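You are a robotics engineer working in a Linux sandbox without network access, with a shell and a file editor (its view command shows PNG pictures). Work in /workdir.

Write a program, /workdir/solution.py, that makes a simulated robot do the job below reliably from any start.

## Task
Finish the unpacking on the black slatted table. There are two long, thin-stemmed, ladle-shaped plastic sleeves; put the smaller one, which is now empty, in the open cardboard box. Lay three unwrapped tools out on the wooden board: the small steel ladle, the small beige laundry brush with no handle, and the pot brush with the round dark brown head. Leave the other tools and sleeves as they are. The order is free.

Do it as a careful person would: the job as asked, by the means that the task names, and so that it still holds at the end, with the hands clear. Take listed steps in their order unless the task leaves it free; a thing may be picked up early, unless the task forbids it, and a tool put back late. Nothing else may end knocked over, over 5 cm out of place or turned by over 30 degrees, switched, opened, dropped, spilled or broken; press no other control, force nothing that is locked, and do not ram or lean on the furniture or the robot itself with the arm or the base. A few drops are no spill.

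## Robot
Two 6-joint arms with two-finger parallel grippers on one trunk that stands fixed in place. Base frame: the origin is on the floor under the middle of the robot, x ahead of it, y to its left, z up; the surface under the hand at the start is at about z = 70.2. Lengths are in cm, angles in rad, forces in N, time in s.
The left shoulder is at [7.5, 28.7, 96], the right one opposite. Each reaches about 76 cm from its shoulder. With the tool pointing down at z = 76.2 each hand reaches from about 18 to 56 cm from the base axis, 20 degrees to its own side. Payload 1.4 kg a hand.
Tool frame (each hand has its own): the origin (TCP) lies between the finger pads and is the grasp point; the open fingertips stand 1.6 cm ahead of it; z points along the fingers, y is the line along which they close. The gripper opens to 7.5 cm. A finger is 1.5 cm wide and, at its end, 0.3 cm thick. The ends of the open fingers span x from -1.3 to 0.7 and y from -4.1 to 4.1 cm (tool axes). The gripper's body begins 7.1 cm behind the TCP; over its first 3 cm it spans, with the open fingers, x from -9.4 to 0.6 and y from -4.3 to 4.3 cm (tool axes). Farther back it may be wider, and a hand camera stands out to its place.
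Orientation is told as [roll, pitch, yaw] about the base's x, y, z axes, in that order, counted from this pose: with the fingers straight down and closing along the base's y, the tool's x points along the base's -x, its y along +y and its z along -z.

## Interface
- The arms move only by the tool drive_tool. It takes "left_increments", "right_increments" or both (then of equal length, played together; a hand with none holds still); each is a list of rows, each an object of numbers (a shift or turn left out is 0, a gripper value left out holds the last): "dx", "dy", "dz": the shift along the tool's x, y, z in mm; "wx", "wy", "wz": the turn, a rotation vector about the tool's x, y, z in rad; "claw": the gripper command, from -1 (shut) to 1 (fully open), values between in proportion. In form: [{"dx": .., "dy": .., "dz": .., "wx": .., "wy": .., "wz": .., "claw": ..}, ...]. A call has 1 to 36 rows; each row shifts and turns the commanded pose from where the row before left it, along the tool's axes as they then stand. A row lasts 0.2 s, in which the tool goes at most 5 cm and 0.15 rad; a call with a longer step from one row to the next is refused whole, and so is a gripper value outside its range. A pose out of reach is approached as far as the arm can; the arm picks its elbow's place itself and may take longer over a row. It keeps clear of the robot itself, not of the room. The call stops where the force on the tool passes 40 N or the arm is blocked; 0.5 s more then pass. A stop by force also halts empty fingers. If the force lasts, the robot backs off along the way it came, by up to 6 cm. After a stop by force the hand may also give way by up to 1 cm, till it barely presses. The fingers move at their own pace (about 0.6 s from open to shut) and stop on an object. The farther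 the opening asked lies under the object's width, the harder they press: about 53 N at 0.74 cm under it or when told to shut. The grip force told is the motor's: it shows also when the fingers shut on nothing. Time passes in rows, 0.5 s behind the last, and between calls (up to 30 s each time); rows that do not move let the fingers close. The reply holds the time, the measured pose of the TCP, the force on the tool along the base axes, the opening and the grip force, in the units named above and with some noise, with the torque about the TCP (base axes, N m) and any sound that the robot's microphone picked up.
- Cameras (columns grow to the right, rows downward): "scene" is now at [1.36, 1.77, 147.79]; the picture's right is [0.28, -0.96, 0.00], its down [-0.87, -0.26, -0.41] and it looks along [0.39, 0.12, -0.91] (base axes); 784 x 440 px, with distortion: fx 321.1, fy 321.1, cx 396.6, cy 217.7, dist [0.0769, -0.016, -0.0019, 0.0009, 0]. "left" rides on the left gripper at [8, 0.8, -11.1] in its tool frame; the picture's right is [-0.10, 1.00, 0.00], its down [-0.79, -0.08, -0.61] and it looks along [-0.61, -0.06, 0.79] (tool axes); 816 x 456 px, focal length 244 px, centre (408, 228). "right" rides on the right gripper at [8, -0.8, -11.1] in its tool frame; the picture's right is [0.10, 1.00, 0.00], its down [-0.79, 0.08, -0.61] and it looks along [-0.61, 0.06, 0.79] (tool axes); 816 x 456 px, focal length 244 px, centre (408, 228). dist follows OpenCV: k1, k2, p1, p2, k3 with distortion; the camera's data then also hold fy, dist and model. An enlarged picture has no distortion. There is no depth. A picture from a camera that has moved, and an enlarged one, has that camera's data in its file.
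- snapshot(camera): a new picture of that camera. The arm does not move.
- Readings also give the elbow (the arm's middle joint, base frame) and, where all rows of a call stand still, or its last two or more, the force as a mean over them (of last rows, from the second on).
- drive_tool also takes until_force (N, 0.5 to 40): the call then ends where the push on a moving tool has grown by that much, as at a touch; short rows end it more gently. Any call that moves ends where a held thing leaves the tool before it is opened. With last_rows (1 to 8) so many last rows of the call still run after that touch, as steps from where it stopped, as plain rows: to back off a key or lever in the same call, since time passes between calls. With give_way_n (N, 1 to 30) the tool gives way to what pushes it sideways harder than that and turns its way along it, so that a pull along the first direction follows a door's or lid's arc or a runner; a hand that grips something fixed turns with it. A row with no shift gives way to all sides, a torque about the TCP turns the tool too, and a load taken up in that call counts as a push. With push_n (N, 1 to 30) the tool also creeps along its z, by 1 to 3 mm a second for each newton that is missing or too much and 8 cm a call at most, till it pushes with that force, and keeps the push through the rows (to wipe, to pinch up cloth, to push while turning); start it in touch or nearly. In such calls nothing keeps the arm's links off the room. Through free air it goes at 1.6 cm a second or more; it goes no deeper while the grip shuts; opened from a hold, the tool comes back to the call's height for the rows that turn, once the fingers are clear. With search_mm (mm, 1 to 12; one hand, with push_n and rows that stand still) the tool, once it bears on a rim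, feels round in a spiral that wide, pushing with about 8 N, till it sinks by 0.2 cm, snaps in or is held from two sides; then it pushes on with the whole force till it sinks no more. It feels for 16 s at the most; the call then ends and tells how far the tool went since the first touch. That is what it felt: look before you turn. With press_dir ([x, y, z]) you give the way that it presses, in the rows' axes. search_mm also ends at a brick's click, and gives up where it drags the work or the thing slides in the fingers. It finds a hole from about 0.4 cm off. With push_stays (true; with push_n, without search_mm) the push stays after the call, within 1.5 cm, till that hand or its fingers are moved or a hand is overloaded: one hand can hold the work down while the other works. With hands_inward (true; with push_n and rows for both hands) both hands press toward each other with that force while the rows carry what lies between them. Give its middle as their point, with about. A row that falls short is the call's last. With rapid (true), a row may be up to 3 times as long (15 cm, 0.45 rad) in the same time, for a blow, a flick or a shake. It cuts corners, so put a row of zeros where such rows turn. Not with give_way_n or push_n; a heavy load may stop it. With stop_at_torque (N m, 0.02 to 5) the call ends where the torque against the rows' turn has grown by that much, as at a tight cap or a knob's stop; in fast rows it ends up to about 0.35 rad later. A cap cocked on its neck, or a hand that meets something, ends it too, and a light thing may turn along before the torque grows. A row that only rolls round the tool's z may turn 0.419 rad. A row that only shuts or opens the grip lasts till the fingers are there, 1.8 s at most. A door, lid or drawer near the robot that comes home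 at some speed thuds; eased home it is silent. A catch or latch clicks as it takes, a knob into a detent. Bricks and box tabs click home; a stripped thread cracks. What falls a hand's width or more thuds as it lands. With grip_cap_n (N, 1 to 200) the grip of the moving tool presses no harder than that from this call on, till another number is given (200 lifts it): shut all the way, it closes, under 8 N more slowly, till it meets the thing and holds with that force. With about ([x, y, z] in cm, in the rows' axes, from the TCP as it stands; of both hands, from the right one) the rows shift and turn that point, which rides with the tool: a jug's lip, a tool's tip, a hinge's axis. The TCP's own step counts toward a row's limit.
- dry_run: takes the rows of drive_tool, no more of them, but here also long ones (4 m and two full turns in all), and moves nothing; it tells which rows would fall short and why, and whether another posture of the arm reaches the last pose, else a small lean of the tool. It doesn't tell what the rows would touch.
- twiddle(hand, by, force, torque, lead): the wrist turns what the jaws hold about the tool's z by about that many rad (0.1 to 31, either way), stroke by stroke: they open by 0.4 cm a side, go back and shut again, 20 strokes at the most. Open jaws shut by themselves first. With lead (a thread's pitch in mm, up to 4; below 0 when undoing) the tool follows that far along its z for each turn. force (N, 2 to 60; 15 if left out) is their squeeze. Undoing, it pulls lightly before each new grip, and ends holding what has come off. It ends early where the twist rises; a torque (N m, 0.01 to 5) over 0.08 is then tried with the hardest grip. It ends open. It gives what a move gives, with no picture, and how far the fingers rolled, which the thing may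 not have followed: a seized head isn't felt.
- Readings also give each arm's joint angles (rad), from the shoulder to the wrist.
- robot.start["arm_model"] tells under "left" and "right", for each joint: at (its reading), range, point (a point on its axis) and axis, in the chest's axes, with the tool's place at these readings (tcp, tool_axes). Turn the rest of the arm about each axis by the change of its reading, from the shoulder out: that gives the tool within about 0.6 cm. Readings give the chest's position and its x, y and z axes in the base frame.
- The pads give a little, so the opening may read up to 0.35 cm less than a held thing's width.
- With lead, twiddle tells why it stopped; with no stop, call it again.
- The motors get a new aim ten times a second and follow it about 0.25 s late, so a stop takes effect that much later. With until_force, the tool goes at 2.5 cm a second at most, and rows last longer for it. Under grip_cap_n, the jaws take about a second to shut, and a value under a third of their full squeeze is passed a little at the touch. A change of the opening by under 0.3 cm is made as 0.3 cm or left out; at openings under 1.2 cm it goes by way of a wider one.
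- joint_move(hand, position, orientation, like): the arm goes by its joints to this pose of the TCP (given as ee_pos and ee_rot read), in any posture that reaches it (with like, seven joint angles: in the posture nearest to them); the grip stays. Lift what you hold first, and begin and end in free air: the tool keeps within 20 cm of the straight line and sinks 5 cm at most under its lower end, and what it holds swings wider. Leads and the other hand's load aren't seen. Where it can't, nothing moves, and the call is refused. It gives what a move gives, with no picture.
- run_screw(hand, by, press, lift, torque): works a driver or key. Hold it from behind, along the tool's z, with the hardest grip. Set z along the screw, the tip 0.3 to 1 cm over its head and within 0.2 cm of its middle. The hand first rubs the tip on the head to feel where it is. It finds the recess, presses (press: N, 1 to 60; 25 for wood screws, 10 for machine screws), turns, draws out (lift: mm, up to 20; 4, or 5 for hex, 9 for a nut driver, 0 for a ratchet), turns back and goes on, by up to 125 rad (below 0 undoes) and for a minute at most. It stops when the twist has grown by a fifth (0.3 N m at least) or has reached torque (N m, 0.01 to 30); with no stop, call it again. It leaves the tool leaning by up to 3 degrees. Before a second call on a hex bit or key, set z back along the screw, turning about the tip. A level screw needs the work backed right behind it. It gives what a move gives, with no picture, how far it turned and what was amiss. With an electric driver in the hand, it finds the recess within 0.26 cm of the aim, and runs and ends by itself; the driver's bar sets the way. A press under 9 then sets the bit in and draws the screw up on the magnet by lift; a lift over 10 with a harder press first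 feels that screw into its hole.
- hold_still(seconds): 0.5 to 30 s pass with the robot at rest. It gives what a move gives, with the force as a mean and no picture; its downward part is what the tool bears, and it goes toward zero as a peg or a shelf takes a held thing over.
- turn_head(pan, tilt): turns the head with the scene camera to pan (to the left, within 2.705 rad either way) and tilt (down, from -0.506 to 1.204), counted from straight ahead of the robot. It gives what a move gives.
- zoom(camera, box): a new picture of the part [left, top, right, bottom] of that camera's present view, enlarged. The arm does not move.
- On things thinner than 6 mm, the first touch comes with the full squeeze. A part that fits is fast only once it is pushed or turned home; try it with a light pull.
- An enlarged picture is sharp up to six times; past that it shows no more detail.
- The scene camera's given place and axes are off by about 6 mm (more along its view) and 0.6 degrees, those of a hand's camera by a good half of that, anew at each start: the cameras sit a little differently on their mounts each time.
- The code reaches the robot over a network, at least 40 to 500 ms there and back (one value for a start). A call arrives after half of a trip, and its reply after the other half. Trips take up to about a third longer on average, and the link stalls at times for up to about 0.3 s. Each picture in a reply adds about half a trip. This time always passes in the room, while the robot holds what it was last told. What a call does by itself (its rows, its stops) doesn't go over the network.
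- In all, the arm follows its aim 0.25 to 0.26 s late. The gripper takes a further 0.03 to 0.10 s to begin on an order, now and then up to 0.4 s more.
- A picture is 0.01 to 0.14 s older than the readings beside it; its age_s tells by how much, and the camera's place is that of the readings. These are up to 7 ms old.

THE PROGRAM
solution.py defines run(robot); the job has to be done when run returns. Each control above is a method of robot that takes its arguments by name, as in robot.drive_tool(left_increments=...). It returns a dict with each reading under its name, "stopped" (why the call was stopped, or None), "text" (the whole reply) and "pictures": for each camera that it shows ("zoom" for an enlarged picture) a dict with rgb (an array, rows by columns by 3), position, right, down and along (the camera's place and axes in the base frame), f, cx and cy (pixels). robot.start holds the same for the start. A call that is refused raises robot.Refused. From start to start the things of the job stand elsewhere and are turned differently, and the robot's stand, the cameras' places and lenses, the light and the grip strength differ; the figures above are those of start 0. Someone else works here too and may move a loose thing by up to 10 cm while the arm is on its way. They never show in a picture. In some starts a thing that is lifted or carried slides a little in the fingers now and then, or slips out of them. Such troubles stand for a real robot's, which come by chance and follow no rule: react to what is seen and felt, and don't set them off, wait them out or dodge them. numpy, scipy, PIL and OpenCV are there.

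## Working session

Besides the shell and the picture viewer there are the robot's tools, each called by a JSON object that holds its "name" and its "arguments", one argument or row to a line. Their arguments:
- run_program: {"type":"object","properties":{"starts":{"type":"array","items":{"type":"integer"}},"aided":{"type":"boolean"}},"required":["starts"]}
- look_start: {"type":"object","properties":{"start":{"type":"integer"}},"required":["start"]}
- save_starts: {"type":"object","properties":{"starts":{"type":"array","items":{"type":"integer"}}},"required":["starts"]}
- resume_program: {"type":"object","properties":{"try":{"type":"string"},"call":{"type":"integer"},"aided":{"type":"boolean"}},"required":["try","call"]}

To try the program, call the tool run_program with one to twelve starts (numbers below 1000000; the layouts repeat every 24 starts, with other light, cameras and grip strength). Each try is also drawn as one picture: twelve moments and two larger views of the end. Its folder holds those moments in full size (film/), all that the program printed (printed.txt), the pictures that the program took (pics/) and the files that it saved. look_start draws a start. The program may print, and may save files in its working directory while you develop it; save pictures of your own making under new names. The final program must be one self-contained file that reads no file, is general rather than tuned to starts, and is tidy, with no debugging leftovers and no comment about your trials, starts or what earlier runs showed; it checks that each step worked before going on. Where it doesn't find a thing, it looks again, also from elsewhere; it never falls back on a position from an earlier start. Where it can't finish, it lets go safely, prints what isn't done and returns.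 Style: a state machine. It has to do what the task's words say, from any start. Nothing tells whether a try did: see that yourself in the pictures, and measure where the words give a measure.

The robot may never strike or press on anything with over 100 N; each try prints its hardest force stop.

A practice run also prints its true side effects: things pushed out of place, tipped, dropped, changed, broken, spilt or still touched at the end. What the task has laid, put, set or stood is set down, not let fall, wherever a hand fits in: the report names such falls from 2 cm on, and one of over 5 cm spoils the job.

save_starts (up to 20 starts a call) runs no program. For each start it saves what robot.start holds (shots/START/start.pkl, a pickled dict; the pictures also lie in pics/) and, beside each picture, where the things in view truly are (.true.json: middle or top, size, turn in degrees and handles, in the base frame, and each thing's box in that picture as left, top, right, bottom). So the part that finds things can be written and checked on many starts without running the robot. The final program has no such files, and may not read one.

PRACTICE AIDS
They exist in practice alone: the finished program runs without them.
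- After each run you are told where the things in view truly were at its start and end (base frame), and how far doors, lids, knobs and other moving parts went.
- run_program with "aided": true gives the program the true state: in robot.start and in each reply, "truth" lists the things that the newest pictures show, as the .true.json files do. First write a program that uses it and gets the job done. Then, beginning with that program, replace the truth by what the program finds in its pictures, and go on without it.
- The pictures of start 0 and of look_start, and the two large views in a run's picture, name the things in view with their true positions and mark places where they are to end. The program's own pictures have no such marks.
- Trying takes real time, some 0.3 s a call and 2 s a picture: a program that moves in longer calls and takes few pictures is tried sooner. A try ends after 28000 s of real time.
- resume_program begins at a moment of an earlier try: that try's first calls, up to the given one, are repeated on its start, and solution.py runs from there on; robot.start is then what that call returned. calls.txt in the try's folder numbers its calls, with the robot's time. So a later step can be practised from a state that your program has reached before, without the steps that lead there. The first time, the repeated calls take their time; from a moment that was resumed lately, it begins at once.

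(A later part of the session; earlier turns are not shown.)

```bash
cd /workdir/dev; ls; wc -l m*.py; cat m1.py
```

```text
base.py
br.sh
e1.py
e2.py
e3.py
e4.py
e5.py
ed.py
exp1.py
exp2.py
exp3.py
exp4.py
exp5.py
fitb.py
fv.py
kin.py
lg.sh
m.py
m1.py
m2.py
m3.py
m4.py
m5.py
mk.sh
o1.txt
o2.txt
probe_head.py
sh.py
t1.py
t2.py
t3.py
t4.py
t5.py
t6.py
tail.py
tp.py
tpall.sh
tv.py
util.py
vision.py
  1445 m.py
   190 m1.py
   275 m2.py
   274 m3.py
   354 m4.py
   352 m5.py
  2890 total
"""Finish the unpacking: the small sleeve goes in the box, three tools go on the board.

A state machine surveys the table, moves one thing, and surveys again until all is in place.
Lengths are in cm and angles in rad, in the robot's base frame. A "frame" is (position, axes).
"""
from collections import Counter, namedtuple
from itertools import islice, product

import cv2
import numpy as np
from scipy.ndimage import map_coordinates
from scipy.optimize import least_squares
from scipy.spatial.distance import cdist
from scipy.spatial.transform import Rotation

# ------------------------------------------------------------------ geometry

TABLE = 70.2
BOARD = (12.0, 8.0, 2.2)      # half length, half width, height
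BOX = (15.5, 9.5, 13.0)
BOARD_TOP, BOX_FLOOR = TABLE + BOARD[2], TABLE + 0.6
PLATE = (16.0, 42.0, 86.5)    # the plate that carries the arms: front edge, half width, top
UP = np.array([0.0, 0.0, 1.0])
FINGERS_DOWN = np.diag([-1.0, 1.0, -1.0])


def wrap(angle, period=2 * np.pi):
    return (angle + period / 2) % period - period / 2


def ramp(value, zero, one):
    return np.clip((value - zero) / (one - zero), 0, 1)


def turn(vector):
    return cv2.Rodrigues(np.asarray(vector, float))[0]


def turn_between(axes, goal):
    """The rotation vector, along `axes`, that turns them into `goal`."""
    return Rotation.from_matrix(axes.T @ goal).as_rotvec()


def level(yaw):
    return np.array([np.cos(yaw), np.sin(yaw), 0.0])


def attitude(yaw, pitch):
    return turn([0, 0, yaw]) @ turn([0, -pitch, 0])


def tool_axes(heading, lean):
    """Fingers that close level and lean from straight down toward the heading."""
    return attitude(heading, lean) @ FINGERS_DOWN


def moved(frame, shift):
    return frame[0] + shift, frame[1]


class Pose(namedtuple('Pose', 'x y yaw z pitch', defaults=(TABLE, 0.0))):
    """Where a thing lies: the middle of its underside and the way its long axis points."""

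    @property
    def at(self):
        return np.array([self.x, self.y, self.z])

    @property
    def axes(self):
        return attitude(self.yaw, self.pitch)

    def outward(self, points):
        return self.at + np.asarray(points) @ self.axes.T

    def inward(self, points):
        return (np.asarray(points) - self.at) @ self.axes

    def distance(self, other):
        return np.hypot(self.x - other.x, self.y - other.y)


def ride(frame, old, new):
    """Where a frame gets to if it stays fixed to a thing that goes from one pose to another."""
    return new.outward(old.inward(frame[0])), new.axes @ old.axes.T @ frame[1]


# ------------------------------------------------------------------ the things

def hoop(x, half_width, z, half_height):
    a = np.linspace(0, 2 * np.pi, 12, endpoint=False)
    return np.column_stack([np.full(12, x), half_width * np.cos(a), z + half_height * np.sin(a)])


def oval(x, z, half_length, half_width):
    a = np.linspace(0, 2 * np.pi, 28, endpoint=False)
    return np.column_stack([x + half_length * np.cos(a), half_width * np.sin(a), np.full(28, z)])


def oblong(z, half_length, half_width):
    return np.array([[i * half_length, j * half_width, z] for i, j in product((1, -1), repeat=2)])


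def part(look, *outlines):
    return look, np.vstack(outlines)


def row_of_posts(start, end, radius, top):
    count = int(np.hypot(*np.subtract(end, start)) / 1.2) + 2
    return [(x, y, radius, top) for x, y in np.linspace(start, end, count)]


def fence(half_length, half_width, radius, top):
    corners = oblong(0, half_length, half_width)[[0, 1, 3, 2, 0], :2]
    return sum((row_of_posts(a, b, radius, top) for a, b in zip(corners, corners[1:])), [])


# parts: convex pieces and how each looks; posts: the bulk as upright cylinders (x, y, radius, top);
# period: the turn after which it looks the same; cell: map resolution to search at;
# fill: how strongly its inside shows its look; sure: the least score of a real sighting.
Model = namedtuple('Model', 'parts posts period cell fill sure')
MODELS = {
    'board': Model(
        [part('wood', oblong(0.2, 12, 8), oblong(2.05, 12, 8))],
        fence(11, 7, 1, 2.2) + row_of_posts((-5, 0), (5, 0), 6.5, 2.2),
        np.pi, 0.8, 0.6, 0.55),
    'box': Model(
        [part('wood', oblong(0, 15.3, 9.3), oblong(13, 15.5, 9.5),
              oblong(4.2, 17.4, 9.3), oblong(4.2, 15.3, 11.35))],
        fence(15.3, 9.3, 0.4, 13) + fence(16, 10, 0.5, 10.5) + fence(16.8, 10.8, 0.6, 7),
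        np.pi, 0.8, 0.7, 0.55),
    'cup': Model(
        [part('pale', oval(0, 11.2, 4.5, 4.5)),
         part('any', oval(0, 0, 3.1, 3.1), oval(0, 11.2, 4.5, 4.5))],
        [(0, 0, 4.5, 11.2)],
        0.1, 0.4, 0.8, 0.55),
    'sleeve': Model(
        [part('white', hoop(-11.4, 3.5, 1, 1), hoop(-6.3, 3.5, 1.5, 1.5), hoop(-3.8, 1.7, 0.9, 0.9)),
         part('white', hoop(-3.8, 1.6, 0.8, 0.8), hoop(11.2, 1.6, 0.7, 0.7))],
        [(-7.7, 0, 3.8, 3.3)] + row_of_posts((-4, 0), (9.7, 0), 1.6, 1.6)
        + [(-10.4, y, 1, 3.3) for y in (-2.6, 2.6)],
        2 * np.pi, 0.4, 0.8, 0.6),
    'ladle': Model(
        [part('rings', oval(7.8, 2.4, 3.05, 3.05)),
         part('lines', hoop(5, 0.75, 2.2, 0.1), hoop(3, 0.55, 1.9, 0.1)),
         part('lines', hoop(3, 0.55, 1.9, 0.1), hoop(-9.3, 1, 0.3, 0.1), hoop(-10.8, 0.4, 0.15, 0.1))],
        [(7.8, 0, 3.05, 2.8)] + row_of_posts((4, 0), (-3, 0), 0.7, 2.2) + row_of_posts((-4, 0), (-9.9, 0), 1, 1.3),
        2 * np.pi, 0.28, None, 0.42),
    'laundry brush': Model(
        [part('pale', oval(0, 0.2, 4, 3.2), oval(0, 1, 4, 3.2), oval(0, 2.4, 3.8, 3))],
        [(x, 0, 3.15, 2.4) for x in (-0.9, 0.9)],
        np.pi, 0.4, 0.6, 0.63),
    'pot brush': Model(
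        [part('pale', hoop(-8.75, 0.65, 1.6, 0.65), hoop(-8.5, 0.93, 1.6, 0.93), hoop(0.6, 0.88, 1.6, 0.88)),
         part('dark', *(oval(4.6, z, r, r) for z, r in ((0, 3), (0.8, 3.9), (2.3, 3.9), (3, 3))))],
        [(4.7, 0, 4, 3.3)] + row_of_posts((-7.8, 0), (0, 0), 0.95, 2.5),
        2 * np.pi, 0.4, 0.6, 0.45),
}

# places: where along it the fingers may close, best first; height: of the TCP over its underside;
# skews: by how much the fingers may be off square; opening and release: finger gaps to take it and to
# let it go; force: the squeeze; widths: the gaps at which it is held; droop: how far its ends may hang.
Grip = namedtuple('Grip', 'places height skews opening release force widths droop')
GRIPS = {
    'laundry brush': Grip((0,), 2.2, (0, -0.2, 0.2), 7.5, 7.5, 25, (5.6, 7.1), 1),
    'ladle': Grip((2.2, 0.5), 2.1, (0,), 4.5, 2.7, 30, (0.6, 2.5), 1.5),
    'sleeve': Grip((-2, -0.8), 2.0, (0,), 4.6, 4.6, 3, (0.06, 3.6), 5),
    'pot brush': Grip((-3.5, -4.8, -6.2), 1.8, (0,), 3.9, 2.9, 40, (1.3, 2.5), 13),
}
TOOLS = ('laundry brush', 'ladle', 'pot brush')
PROPPED = dict(z=TABLE + 2.9, pitch=0.3)    # the pot brush with its head on another brush


def posts_of(name, pose):
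    """A thing's bulk in the base frame, as rows of x, y, radius, top."""
    posts = np.array(MODELS[name].posts, float)
    tops = pose.outward(posts[:, [0, 1, 3]])
    return np.column_stack([tops[:, :2], posts[:, 2], tops[:, 2]])


def inset(name, pose, holder, size):
    """How far a thing stays inside the outline of the board or box; below zero it sticks out."""
    posts = posts_of(name, pose)
    inside = np.subtract(size[:2], abs(holder.inward(posts[:, [0, 1, 3]])[:, :2]))
    return (inside.min(1) - posts[:, 2]).min()


def gap(posts, others):
    return (cdist(posts[:, :2], others[:, :2]) - posts[:, 2:3] - others[:, 2]).min()
```

```bash
cd /workdir/dev; cat m2.py
```

```text
# ------------------------------------------------------------------ vision

def project(picture, points):
    offset = np.asarray(points, float) - picture['position']
    depth = offset @ picture['along']
    depth = np.where(depth > 0.5, depth, np.nan)
    x, y = offset @ picture['right'] / depth, offset @ picture['down'] / depth
    if picture.get('dist') is not None:
        r2 = x * x + y * y
        gain = 1 + picture['dist'][0] * r2 + picture['dist'][1] * r2 * r2
        x, y = x * gain, y * gain
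    pixels = [picture['cx'] + picture['f'] * x, picture['cy'] + picture.get('fy', picture['f']) * y]
    return np.nan_to_num(np.stack(pixels, -1), nan=-1e4)


def flatten(eye, points, z):
    """Where the sight lines through the points meet the level z."""
    drop = np.maximum(eye[2] - points[..., 2:], 1)
    return eye[:2] + (points[..., :2] - eye[:2]) * (eye[2] - z) / drop


def reposed(picture, pivot, rotation, shift):
    """The same picture with its camera turned about a pivot and shifted."""
    camera = {key: rotation @ picture[key] for key in ('right', 'down', 'along')}
    return {**picture, **camera, 'position': pivot + rotation @ (picture['position'] - pivot) + shift}


def colour_cast(rgb):
    """The camera's tint, from the dark greys that fill most of any view."""
    pixels = rgb[::4, ::4].reshape(-1, 3).astype(np.float32)
    value = pixels.mean(1)
    grey = (value > 15) & (value < 60) & (np.ptp(pixels, axis=1) < 0.35 * value)
    return np.median(pixels[grey] / value[grey, None], 0) if grey.sum() > 50 else np.ones(3, np.float32)


def looks(rgb):
    """How much each pixel looks like each material, from 0 to 1."""
    red, green, blue = np.moveaxis(rgb, -1, 0)
    value = rgb.mean(-1)
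    warm = (red - blue) / (red + blue + 6)
    brown = ramp(abs(2 * green - red - blue) / (red + blue + 6), 0.24, 0.14)
    plain = ramp(warm, 0.24, 0.15)
    bright = ramp(np.log(value + 8), np.log(28), np.log(170))
    return {'wood': ramp(warm, 0.08, 0.26) * brown,
            'dark': ramp(warm, 0.15, 0.33) * brown * ramp(value, 85, 55),
            'white': ramp(value, 70, 170) * plain,
            'pale': bright * plain,
            'any': bright}


def slope(image, blur):
    """The gradient as complex numbers, about 1 long at a step from 0 to 1."""
    image = cv2.GaussianBlur(image.astype(np.float32), (0, 0), blur)
    return (cv2.Scharr(image, -1, 1, 0) + 1j * cv2.Scharr(image, -1, 0, 1)) * np.float32(blur / 12.8)


def fill_hull(image, points, value):
    cv2.fillConvexPoly(image, cv2.convexHull(np.round(points).astype(np.int32)), value)


class Map:
    """Pictures from one viewpoint, laid flat on the level z; columns run along x, rows along y."""

    FAINTEST = {'rings': 0.1, 'lines': 0.035}    # steel has no colour of its own, only edges

    def __init__(self, pictures, low, high, z, cell):
        self.low, self.z, self.cell, self.eye = np.asarray(low, float), z, cell, pictures[0]['position']
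        self.size = tuple(int(n) for n in np.ceil((high - self.low) / cell))
        xs, ys = (self.low[k] + (np.arange(2 * self.size[k]) - 0.5) * cell / 2 for k in (0, 1))
        grid = np.stack(np.broadcast_arrays(xs[None], ys[:, None], z), -1)
        self.fine = np.zeros(grid.shape, np.float32)
        seen = np.zeros(grid.shape[:2], bool)
        for picture in pictures:
            pixels = project(picture, grid).astype(np.float32)
            shown = cv2.remap(picture['clear'], pixels, None, cv2.INTER_LINEAR) == 255
            self.fine[shown] = cv2.remap(picture['rgb'], pixels, None, cv2.INTER_LINEAR)[shown] / picture['cast']
            seen |= shown
        if self.eye[2] > PLATE[2]:
            seen &= (abs(flatten(self.eye, grid, PLATE[2])) > np.add(PLATE[:2], 0.5)).any(-1)
        self.seen = cv2.erode(seen[::2, ::2].astype(np.float32), np.ones((3, 3)))
        self.rgb = self.shrink(self.fine)
        self.looks = looks(self.rgb)

    def shrink(self, image):
        return cv2.resize(image, self.size, interpolation=cv2.INTER_AREA)

    def cells(self, points):
        return (flatten(self.eye, points, self.z) - self.low) / self.cell

    def edges(self, look, blur):
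        """Edge directions at even strength; doubled in angle where either side may be the brighter."""
        if look in self.looks:
            step = slope(self.looks[look], blur)
            return step * self.seen / np.hypot(abs(step), 0.12)
        step = slope(np.log(self.fine.max(-1) + 12), 0.6) ** 2
        real, imaginary, energy = (cv2.GaussianBlur(self.shrink(k), (0, 0), 0.6 * blur)
                                   for k in (step.real, step.imag, abs(step)))
        return (real + 1j * imaginary) * self.seen / (energy + self.FAINTEST[look] ** 2)

    def stencils(self, name, pose):
        """The thing's silhouette for each of its looks, and the cell in them that marks its place."""
        outlines = [(look, self.cells(pose.outward(points))) for look, points in MODELS[name].parts]
        origin = np.round((pose.at[:2] - self.low) / self.cell)
        every = np.vstack([outline for _, outline in outlines] + [origin])
        corner = np.floor(every.min(0)) - 5
        size = tuple(int(n) for n in np.ceil(every.max(0)) + 5 - corner)
        masks = {look: np.zeros((4 * size[1], 4 * size[0]), np.float32) for look, _ in outlines}
        for look, outline in outlines:
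            fill_hull(masks[look], (outline - corner) * 4 + 1.5, 1.0)
        masks = {look: cv2.resize(mask, size, interpolation=cv2.INTER_AREA) for look, mask in masks.items()}
        return masks, tuple(int(n) for n in origin - corner)

    def likeness(self, name, pose, edges, blur):
        """How well the silhouette fits with the thing shifted to each cell, from 0 to 1."""
        masks, anchor = self.stencils(name, pose)

        def overlap(image, stencil):
            return cv2.filter2D(image, -1, stencil, anchor=anchor, borderType=cv2.BORDER_CONSTANT)

        score = 1
        for look, mask in masks.items():
            if look == 'rings':
                mask = ramp(cv2.distanceTransform(np.uint8(mask > 0.3), cv2.DIST_L2, 5) * self.cell, 0, 1.3)
            rim = slope(mask, blur)
            length = abs(rim)
            if look in self.looks:
                shown = np.maximum(overlap(self.seen, mask), 0.5 * mask.sum())
                score = score * ramp(overlap(self.looks[look] * self.seen, mask) / shown, 0, MODELS[name].fill)
            else:
                rim = rim * rim / (length + 1e-6)
            fit = overlap(edges[look].real, rim.real) + overlap(edges[look].imag, rim.imag)
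            shown = np.maximum(overlap(self.seen, length), (0.45 if look == 'lines' else 0.7) * length.sum())
            score = score * np.maximum(fit, 0) / shown
        return score ** (1 / len(masks))

    def match(self, name, guess, yaws, reach, count=1, blur=1.0):
        """The best fitting poses within reach of a guess, as (score, pose)."""
        edges = {look: self.edges(look, blur) for look, _ in MODELS[name].parts}
        scores = np.array([self.likeness(name, guess._replace(yaw=yaw), edges, blur) for yaw in yaws])
        origin = np.round((guess.at[:2] - self.low) / self.cell)
        dy, dx = (np.indices(scores.shape[1:]) - origin[::-1, None, None]) * self.cell
        best = np.where(np.hypot(dx, dy) <= reach, scores.max(0), -1)
        found = []
        for _ in range(count):
            k = np.unravel_index(best.argmax(), best.shape)
            yaw = wrap(yaws[scores[:, k[0], k[1]].argmax()])
            found.append((float(best[k]), guess._replace(x=guess.x + dx[k], y=guess.y + dy[k], yaw=yaw)))
            best[np.hypot(dx - dx[k], dy - dy[k]) < 4] = -1
        return found


def corners_of(name):
    return np.vstack([points for _, points in MODELS[name].parts])


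def map_around(pictures, name, pose, margin, cell):
    points = pose.outward(corners_of(name))
    z = points[:, 2].mean()
    outline = np.vstack([flatten(pictures[0]['position'], points, z), pose.at[:2]])
    low, high = np.maximum(outline.min(0), pose.at[:2] - 35), np.minimum(outline.max(0), pose.at[:2] + 35)
    return Map(pictures, low - margin, high + margin, z, cell)


def refine(pictures, name, pose):
    """The best fit close to a pose, as (score, pose)."""
    scale = 1.5 if name in ('board', 'box') else 1
    spread = {'laundry brush': 3, 'cup': 0}.get(name, 1)
    for cell, reach, blur, turns in ((0.25, 2.5, 1, range(-12, 13, 3)), (0.1, 0.6, 1.5, range(-3, 4))):
        view = map_around(pictures, name, pose, reach + 3, cell * scale)
        yaws = np.unique(pose.yaw + np.radians(turns) * spread)
        score, pose = view.match(name, pose, yaws, reach, blur=blur)[0]
    return score, pose


def hunt(pictures, name, guess, reach):
    """The likeliest poses, turned any way, within reach of a guess."""
    model = MODELS[name]
    view = map_around(pictures, name, guess, reach + 8, model.cell)
    yaws = np.arange(0, model.period, 0.35 if name == 'laundry brush' else 0.105)
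    return [pose for _, pose in view.match(name, guess, yaws, reach, count=4)]


def white_in_box(pictures, box):
    """The area of white that shows in the box's mouth: the soft sleeve, however it has folded."""
    rim = box.outward(oblong(BOX[2], BOX[0] - 0.5, BOX[1] - 0.5))
    if pictures[0]['position'][2] < rim[0, 2] + 10:
        return 0.0
    view = Map(pictures, rim[:, :2].min(0), rim[:, :2].max(0), rim[0, 2], 0.3)
    mouth = np.zeros_like(view.seen)
    fill_hull(mouth, view.cells(rim), 1.0)
    colours = view.rgb[view.seen * mouth > 0]
    if not len(colours):
        return 0.0
    (red, _, blue), value = colours.T, colours.mean(1)
    return ((red - blue < 0.08 * (red + blue + 6)) & (value > 1.3 * np.median(value))).sum() * view.cell ** 2


def sample(image, pixels):
    return map_coordinates(image, [pixels[..., 1], pixels[..., 0]], order=1)


def warmth(picture):
    rgb = cv2.GaussianBlur(picture['rgb'] / picture['cast'], (0, 0), 0.7)
    return (rgb[..., 0] - rgb[..., 2]) / 60


def outline_edges(picture, name, pose, search):
    """Points on a thing's outline (in its own frame), the pixels within `search` of each where it
    really ends, and the outline's normals there."""
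    found = []
    for look, corners in MODELS[name].parts:
        outline = project(picture, pose.outward(corners)).astype(np.float32)
        order = cv2.convexHull(outline, returnPoints=False)[:, 0]
        order = np.r_[order, order[0]]
        along = np.r_[0, np.cumsum(np.linalg.norm(np.diff(outline[order], axis=0), axis=1))]
        points = np.column_stack([np.interp(np.linspace(0, along[-1], 120, endpoint=False), along, column)
                                  for column in corners[order].T])
        pixels = project(picture, pose.outward(points))
        normals = (np.roll(pixels, -1, 0) - np.roll(pixels, 1, 0)) @ [[0, -1], [1, 0]]
        normals /= np.linalg.norm(normals, axis=1, keepdims=True) + 1e-9
        lines = pixels[:, None] + np.arange(-search, search + 0.1, 0.25)[:, None] * normals[:, None]
        image = warmth(picture) if look == 'wood' else cv2.GaussianBlur(
            looks(cv2.blur(picture['rgb'] / picture['cast'], (3, 3)))[look], (0, 0), 0.8)
        fall = -np.gradient(sample(image, lines), axis=1)
        good = sample(picture['clear'], lines).all(1) & (fall.max(1) > 0.02)
        found.append((points[good], lines[np.arange(len(lines)), fall.argmax(1)][good], normals[good]))
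    return [np.vstack(column) for column in zip(*found)]


def edge_misfits(picture, pose, edges, search):
    """How far the outline lies from the edges found, with strays counting for little."""
    points, pixels, normals = edges
    off = ((project(picture, pose.outward(points)) - pixels) * normals).sum(1)
    return np.sign(off) * search / 12 * np.sqrt(np.log1p((4 * off / search) ** 2))


def fit_in_space(picture, name, pose):
    """Fit a thing's height and tilt as well as its place, to one picture from close by."""
    expected, spread = np.array(pose), np.array([2, 2, 0.1, 0.8, 0.06])
    for search in (24, 16, 16, 10, 10, 6, 4):
        edges = outline_edges(picture, name, pose, search)
        pose = Pose(*least_squares(lambda values: np.r_[edge_misfits(picture, Pose(*values), edges, search),
                                                        (values - expected) / spread], pose, x_scale=spread).x)
    return pose


def swing_of_pot_brush(picture, pose, place):
    """By what angle the brush has swung down about the fingers, and where along it they now hold it."""
    red, _, blue = np.moveaxis(cv2.blur(picture['rgb'] / picture['cast'], (5, 5)), -1, 0)
    coir = ((ramp((red - blue) / (red + blue + 6), 0.24, 0.36) - 0.35) * (picture['clear'] > 0))[::2, ::2]
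    pivot, head = pose.outward([place, 0, 1.6]), MODELS['pot brush'].parts[1][1]

    def fit(option):
        angle, held_at = option
        mask = np.zeros(coir.shape, np.float32)
        points = pivot + (head - [held_at, 0, 1.6]) @ attitude(pose.yaw, pose.pitch - angle).T
        fill_hull(mask, project(picture, points) / 2, 1.0)
        return (mask * coir).sum()

    best = max(product(np.arange(0.6, 2.6, 0.07), np.arange(place, -8.6, -0.6)), key=fit)
    return best if fit(best) > 300 else (0.0, place)


def midway_of_fingers(picture, frame, opening):
    """How far to the side the middle between the fingertips shows against wood; 0 if it doesn't."""
    ys = np.arange(0, opening / 2 + 1, 0.02)
    ends = []
    for side in (1, -1):
        line = frame[0] + np.column_stack([0 * ys - 0.6, side * ys, 0 * ys + 1.6]) @ frame[1].T
        profile = sample(warmth(picture), project(picture, line))
        wood = np.median(profile[ys < opening / 2 - 0.8])
        ends.append(ys[np.argmax(profile < wood / 2)] if wood > 0.2 else 0)
    return (ends[0] - ends[1]) / 2 if abs(sum(ends) - opening) < 0.8 else 0.0
```

```bash
cd /workdir/dev; cat m3.py
```

```text
# ------------------------------------------------------------------ the robot

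FREE_PACE, LADEN_PACE, FINE_PACE, CREEP_PACE = 3.2, 1.5, 0.8, 0.1    # cm a row


class Interrupted(Exception):
    """A move was stopped, or a step turned out not to have worked."""


class Arm:
    """One arm: its kinematics, the offset between its readings and its real hand, and its moves.

    Joint frames (`read`, `aim`, `forward`) are in the robot's own reckoning; all others are real.
    """

    LINKS = (26.4, 25.22, 7.39)
    STRAIGHT = 0.2403                           # the elbow's reading with the arm stretched
    TCP = np.array([4.4, 0.0, 16.65])           # from the wrist, in tool axes
    LOW = np.array([-2.5, -1.5, 0.38, -1.5, -1.45, -2.02])
    HIGH = np.array([2.5, 2.0, 3.0, 1.5, 1.45, 2.02])

    def __init__(self, robot, hand):
        self.robot, self.hand = robot, hand
        self.side = 1 if hand == 'left' else -1
        self.shoulder = np.array([6.0, 30.0 * self.side, 96.0])
        self.twist = np.zeros(3)                # how the hand is really turned, in the wrist's axes
        self.shift = np.array([0, 0, -0.35])    # and how it is really shifted
        self.mount = 0.0                        # how far sideways its camera really sits
        self.top_pace = FREE_PACE
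        self.note(robot.start)
        self.aim = self.read

    def note(self, reply):
        rotation = Rotation.from_euler('xyz', reply[self.hand + '_ee_rot']).as_matrix()
        self.read = np.array(reply[self.hand + '_ee_pos'], float), rotation @ FINGERS_DOWN
        self.opening = reply[self.hand + '_opening']

    # -- kinematics

    def knuckles(self, joints):
        """The places of the shoulder, the elbow and the wrist's two joints."""
        out = level(joints[0])
        tilts = np.cumsum(joints[1:4]) - [0, self.STRAIGHT, 0]
        links = [n * (np.sin(t) * out + np.cos(t) * UP) for n, t in zip(self.LINKS, tilts)]
        return np.cumsum([self.shoulder + 2 * out] + links, axis=0)

    def forward(self, joints):
        swing, shoulder, elbow, wrist, sideways, roll = joints
        axes = (turn([0, 0, swing]) @ turn([0, shoulder + elbow + wrist, 0])
                @ turn([-sideways, 0, 0]) @ turn([0, 0, roll]))
        return self.knuckles(joints)[-1] + axes @ self.TCP, axes

    def inverse(self, frame):
        """The joints for a frame, the elbow stretched at most, and the reach that is to spare."""
        upper, fore, last = self.LINKS
        wrist = frame[0] - frame[1] @ self.TCP - self.shoulder
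        swing = np.arctan2(wrist[1], wrist[0])
        axes = turn([0, 0, -swing]) @ frame[1]
        tilt = np.arctan2(axes[0, 2], axes[2, 2]) % (2 * np.pi)
        sideways = np.arcsin(np.clip(axes[1, 2], -1, 1))
        out, up = np.hypot(*wrist[:2]) - 2 - last * np.sin(tilt), wrist[2] - last * np.cos(tilt)
        span = np.hypot(out, up)
        cosine = (span ** 2 - upper ** 2 - fore ** 2) / (2 * upper * fore)
        bend = np.arccos(np.clip(cosine, -1, np.cos(self.LOW[2] - self.STRAIGHT)))
        shoulder = np.arctan2(out, up) - np.arctan2(fore * np.sin(bend), upper + fore * np.cos(bend))
        elbow = bend + self.STRAIGHT
        roll = np.arctan2(axes[1, 0], axes[1, 1])
        return np.array([swing, shoulder, elbow, tilt - shoulder - elbow, sideways, roll]), upper + fore - span

    def nearest(self, frame):
        return np.clip(self.inverse(frame)[0], self.LOW, self.HIGH)

    def skew(self, frame, twist):
        return turn(turn([0, 0, -self.inverse(frame)[0][5]]) @ twist)

    def real(self, frame):
        return frame[0] + self.shift, frame[1] @ self.skew(frame, self.twist)

    def reckoned(self, frame):
        return frame[0] - self.shift, frame[1] @ self.skew(frame, -self.twist)

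    @property
    def frame(self):
        return self.real(self.read)

    def ease(self, frame):
        """How comfortably the hand reaches a frame: 1 with room to spare, 0 at a limit."""
        joints, spare = self.inverse(self.reckoned(frame))
        leeway = np.minimum(self.HIGH - joints, joints - self.LOW)
        leeway[2] = self.HIGH[2] - joints[2]
        return min(1.0, spare / 2.0, (leeway.min() - 0.05) / 0.2)

    def stance(self, swing):
        """The joints with the hand held high over the table."""
        return np.array([swing, 0, 1.7, 1.1, 0, 0])

    # -- moves

    def drive(self, rows, **options):
        for k in range(0, len(rows), 36):
            reply = self.robot.drive_tool(**{self.hand + '_increments': rows[k:k + 36]}, **options)
            self.note(reply)
            if reply['stopped'] or np.linalg.norm(self.read[0] - self.aim[0]) > 6 and k + 36 >= len(rows):
                self.aim = self.read
                raise Interrupted((reply['stopped'] or 'the arm fell short').split(' (the')[0])

    def follow(self, path, pace=FREE_PACE):
        """Go through a list of joint positions at about `pace` cm a row."""
        path = np.array([self.nearest(self.aim)] + list(path))
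        frames = [self.forward(joints) for joints in path]
        lengths = [max(np.linalg.norm(b[0] - a[0]), 30 * np.linalg.norm(turn_between(a[1], b[1])), 20 * step)
                   for a, b, step in zip(frames, frames[1:], abs(np.diff(path, axis=0)).max(1))]
        along = np.cumsum([0] + lengths)
        count = int(along[-1] / min(pace, self.top_pace) * 1.2) + 1
        even = np.arange(1, count + 1) / count
        rows = []
        for s in along[-1] * (even - 0.2 * np.sin(2 * np.pi * even) / (2 * np.pi)):
            goal = self.forward([np.interp(s, along, column) for column in path.T])
            step = [*self.aim[1].T @ (goal[0] - self.aim[0]) * 10, *turn_between(self.aim[1], goal[1])]
            rows.append(dict(zip(('dx', 'dy', 'dz', 'wx', 'wy', 'wz'), map(float, step))))
            self.aim = goal
        self.drive(rows)

    def line(self, start, shift, rotation=(0, 0, 0)):
        """The joints along a straight move from a joint frame, as far as the arm reaches."""
        count = int(max(np.linalg.norm(shift), 15 * np.linalg.norm(rotation))) + 1
        return [self.nearest((start[0] + np.multiply(shift, s), turn(np.multiply(rotation, s)) @ start[1]))
                for s in np.arange(1, count + 1) / count]

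    def nudge(self, shift, rotation=(0, 0, 0)):
        self.follow(self.line(self.aim, shift, rotation), FINE_PACE)

    def settle(self, goal, tries=3, within=0.15):
        """Bring the hand to a nearby frame, making up for the joints' give but never bearing down hard."""
        wanted = self.reckoned(goal)[0]
        for _ in range(tries):
            position, axes = self.frame
            shift, rotation = goal[0] - position, axes @ turn_between(axes, goal[1])
            if max(np.linalg.norm(shift), 8 * np.linalg.norm(rotation)) < within:
                break
            deepest = max(0.5, wanted[2] - self.read[0][2] + 2.2)
            aim = np.clip(self.aim[0] + shift, wanted - [1.2, 1.2, deepest], wanted + [1.2, 1.2, 3])
            if np.linalg.norm(aim - self.aim[0]) < 0.05 < np.linalg.norm(shift) - within:
                break
            self.nudge(aim - self.aim[0], rotation)

    def relax(self):
        """Stop bearing on whatever the hand has come down on."""
        lag = self.read[0] - self.aim[0]
        if lag[2] > 1:
            self.nudge(lag * (1 - 0.8 / lag[2]))

    def open(self, width):
        self.drive([{'claw': float(np.clip(width / 3.75 - 1, -1, 1))}])

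    def shut(self, force):
        self.drive([{'claw': -1.0}] * 3, grip_cap_n=force)

    def unfold(self):
        """Rise from a low posture by the robot's own planner, which knows its body."""
        self.aim = self.forward(self.stance(self.inverse(self.read)[0][0]))
        orientation = Rotation.from_matrix(self.aim[1] @ FINGERS_DOWN).as_euler('xyz')
        self.note(self.robot.joint_move(hand=self.hand, position=self.aim[0].tolist(),
                                        orientation=orientation.tolist()))

    # -- camera

    def raw_picture(self):
        picture = camera_picture(self.robot.snapshot(camera=self.hand), self.hand)
        picture['cast'] = colour_cast(picture['rgb'])
        half = self.opening / 2
        body = [(x, y, z) for x in (0.6, -4) for y in (-5.5, 5.5) for z in (-6.6, -12)]
        fingers = [[(0.5, s * half, 1.7), (0.5, s * (half + 0.5), 1.7), (-1.4, s * (half - 0.2), 1.7),
                    (0.7, s * (half + 3.2), -6.2), (0.7, s * (half - 0.2), -7), (-6, s * (half - 0.2), -6)]
                   for s in (1, -1)]
        for piece in [body] + fingers:
            fill_hull(picture['clear'], project(picture, self.read[0] + np.array(piece) @ self.read[1].T), 0)
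        return picture

    def corrected(self, picture, read):
        position, axes = self.real(read)
        return reposed(picture, read[0], axes @ read[1].T, position - read[0] + self.mount * axes[:, 1])

    def picture(self):
        return self.corrected(self.raw_picture(), self.read)

    def blot_out(self, picture):
        """Mark where this arm stands in the way in a picture from the head."""
        position, axes = self.frame
        hand = position + np.array([[-4, 0, -9], [-0.5, 0, 0], [8, 0, -11]]) @ axes.T
        points = np.vstack([self.knuckles(self.nearest(self.read)), hand])
        cube = np.array(list(product((-1, 1), repeat=3)))
        for a, b, half in ((0, 1, 4.5), (1, 2, 4.5), (2, 3, 4.2), (3, 4, 4.5), (4, 5, 3.2), (4, 6, 1.5)):
            fill_hull(picture['clear'], project(picture, np.vstack(points[[a, b], None] + half * cube)), 0)


def camera_picture(reply, key):
    picture = dict(reply['pictures'][key])
    picture.update({k: np.array(picture[k], float) for k in ('position', 'right', 'down', 'along')})
    picture['clear'] = np.full(picture['rgb'].shape[:2], 255, np.uint8)
    return picture


class Head:
    """The scene camera and the offset of its mount."""

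    TILT = 1.0

    def __init__(self, robot):
        self.robot = robot
        self.offset = np.zeros(6)    # shift and turn, along the picture's right, down and view
        self.pan = self.wide = None

    def face(self, pan):
        self.pan = float(pan)
        self.robot.turn_head(pan=self.pan, tilt=self.TILT)

    def raw_overview(self):
        self.wide = camera_picture(self.robot.snapshot(camera='scene'), 'scene')
        self.wide['cast'] = colour_cast(self.wide['rgb'])
        return self.wide

    def raw_close_up(self, point):
        size = np.array(self.wide['rgb'].shape[1::-1])
        box = size * 0.88 * self.wide['f'] / size[0]
        corner = np.clip(project(self.wide, point) - box / 2, 0, size - box)
        reply = self.robot.zoom(camera='scene', box=[int(n) for n in (*corner, *corner + box)])
        return {**camera_picture(reply, 'zoom'), 'cast': self.wide['cast']}

    def corrected(self, picture):
        axes = np.column_stack([self.wide[k] for k in ('right', 'down', 'along')])
        return reposed(picture, picture['position'], turn(axes @ self.offset[3:]), axes @ self.offset[:3])

    def close_up(self, point):
        return self.corrected(self.raw_close_up(point))

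    def pictures(self):
        """The whole view, and the reachable part of it enlarged."""
        overview = self.corrected(self.raw_overview())
        tiles = [turn([0, 0, self.pan]) @ [x, y, TABLE] for x in (70, 36) for y in (23, -19)]
        return [overview] + [self.close_up(point) for point in tiles]


def calibrate(head, arms, poses, shots):
    """Find the offsets of the head camera and the hands that make all their pictures agree.

    `poses` holds the board and the box; each shot is (owner, name, raw picture, arm reading, pose
    as first seen in it). Returns the poses that go with the offsets.
    """
    spread = np.r_[0.35, 0.35, 0.7, [0.007] * 3, np.tile([0.3, 0.3, 0.3, 0.05, 0.05, 0.05], 2), [30.0] * 6]
    start = np.r_[np.zeros(6), np.tile([0, 0, -0.35, 0, 0, 0], 2), np.ravel([p[:3] for p in poses.values()])]

    def adopt(values):
        head.offset = values[:6]
        for arm, own in zip(arms, values[6:18].reshape(2, 6)):
            arm.shift, arm.twist = own[:3], own[3:]
        pictures = [head.corrected(picture) if owner is head else owner.corrected(picture, read)
                    for owner, _, picture, read, _ in shots]
        return pictures, {name: Pose(*place) for name, place in zip(poses, values[18:].reshape(2, 3))}

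    def misfits(values, edges):
        pictures, places = adopt(values)
        off = [edge_misfits(picture, places[shot[1]], own, search) for picture, shot, own in zip(pictures, shots, edges)]
        return np.concatenate(off + [(values - start) / spread])

    values = start
    for search in (18, 10, 5, 3):
        pictures, places = adopt(values)
        edges = [outline_edges(picture, name, first if values is start else places[name], search)
                 for picture, (_, name, _, _, first) in zip(pictures, shots)]
        values = least_squares(misfits, values, args=(edges,), x_scale=np.minimum(spread, 0.3)).x
    return adopt(values)[1]
```

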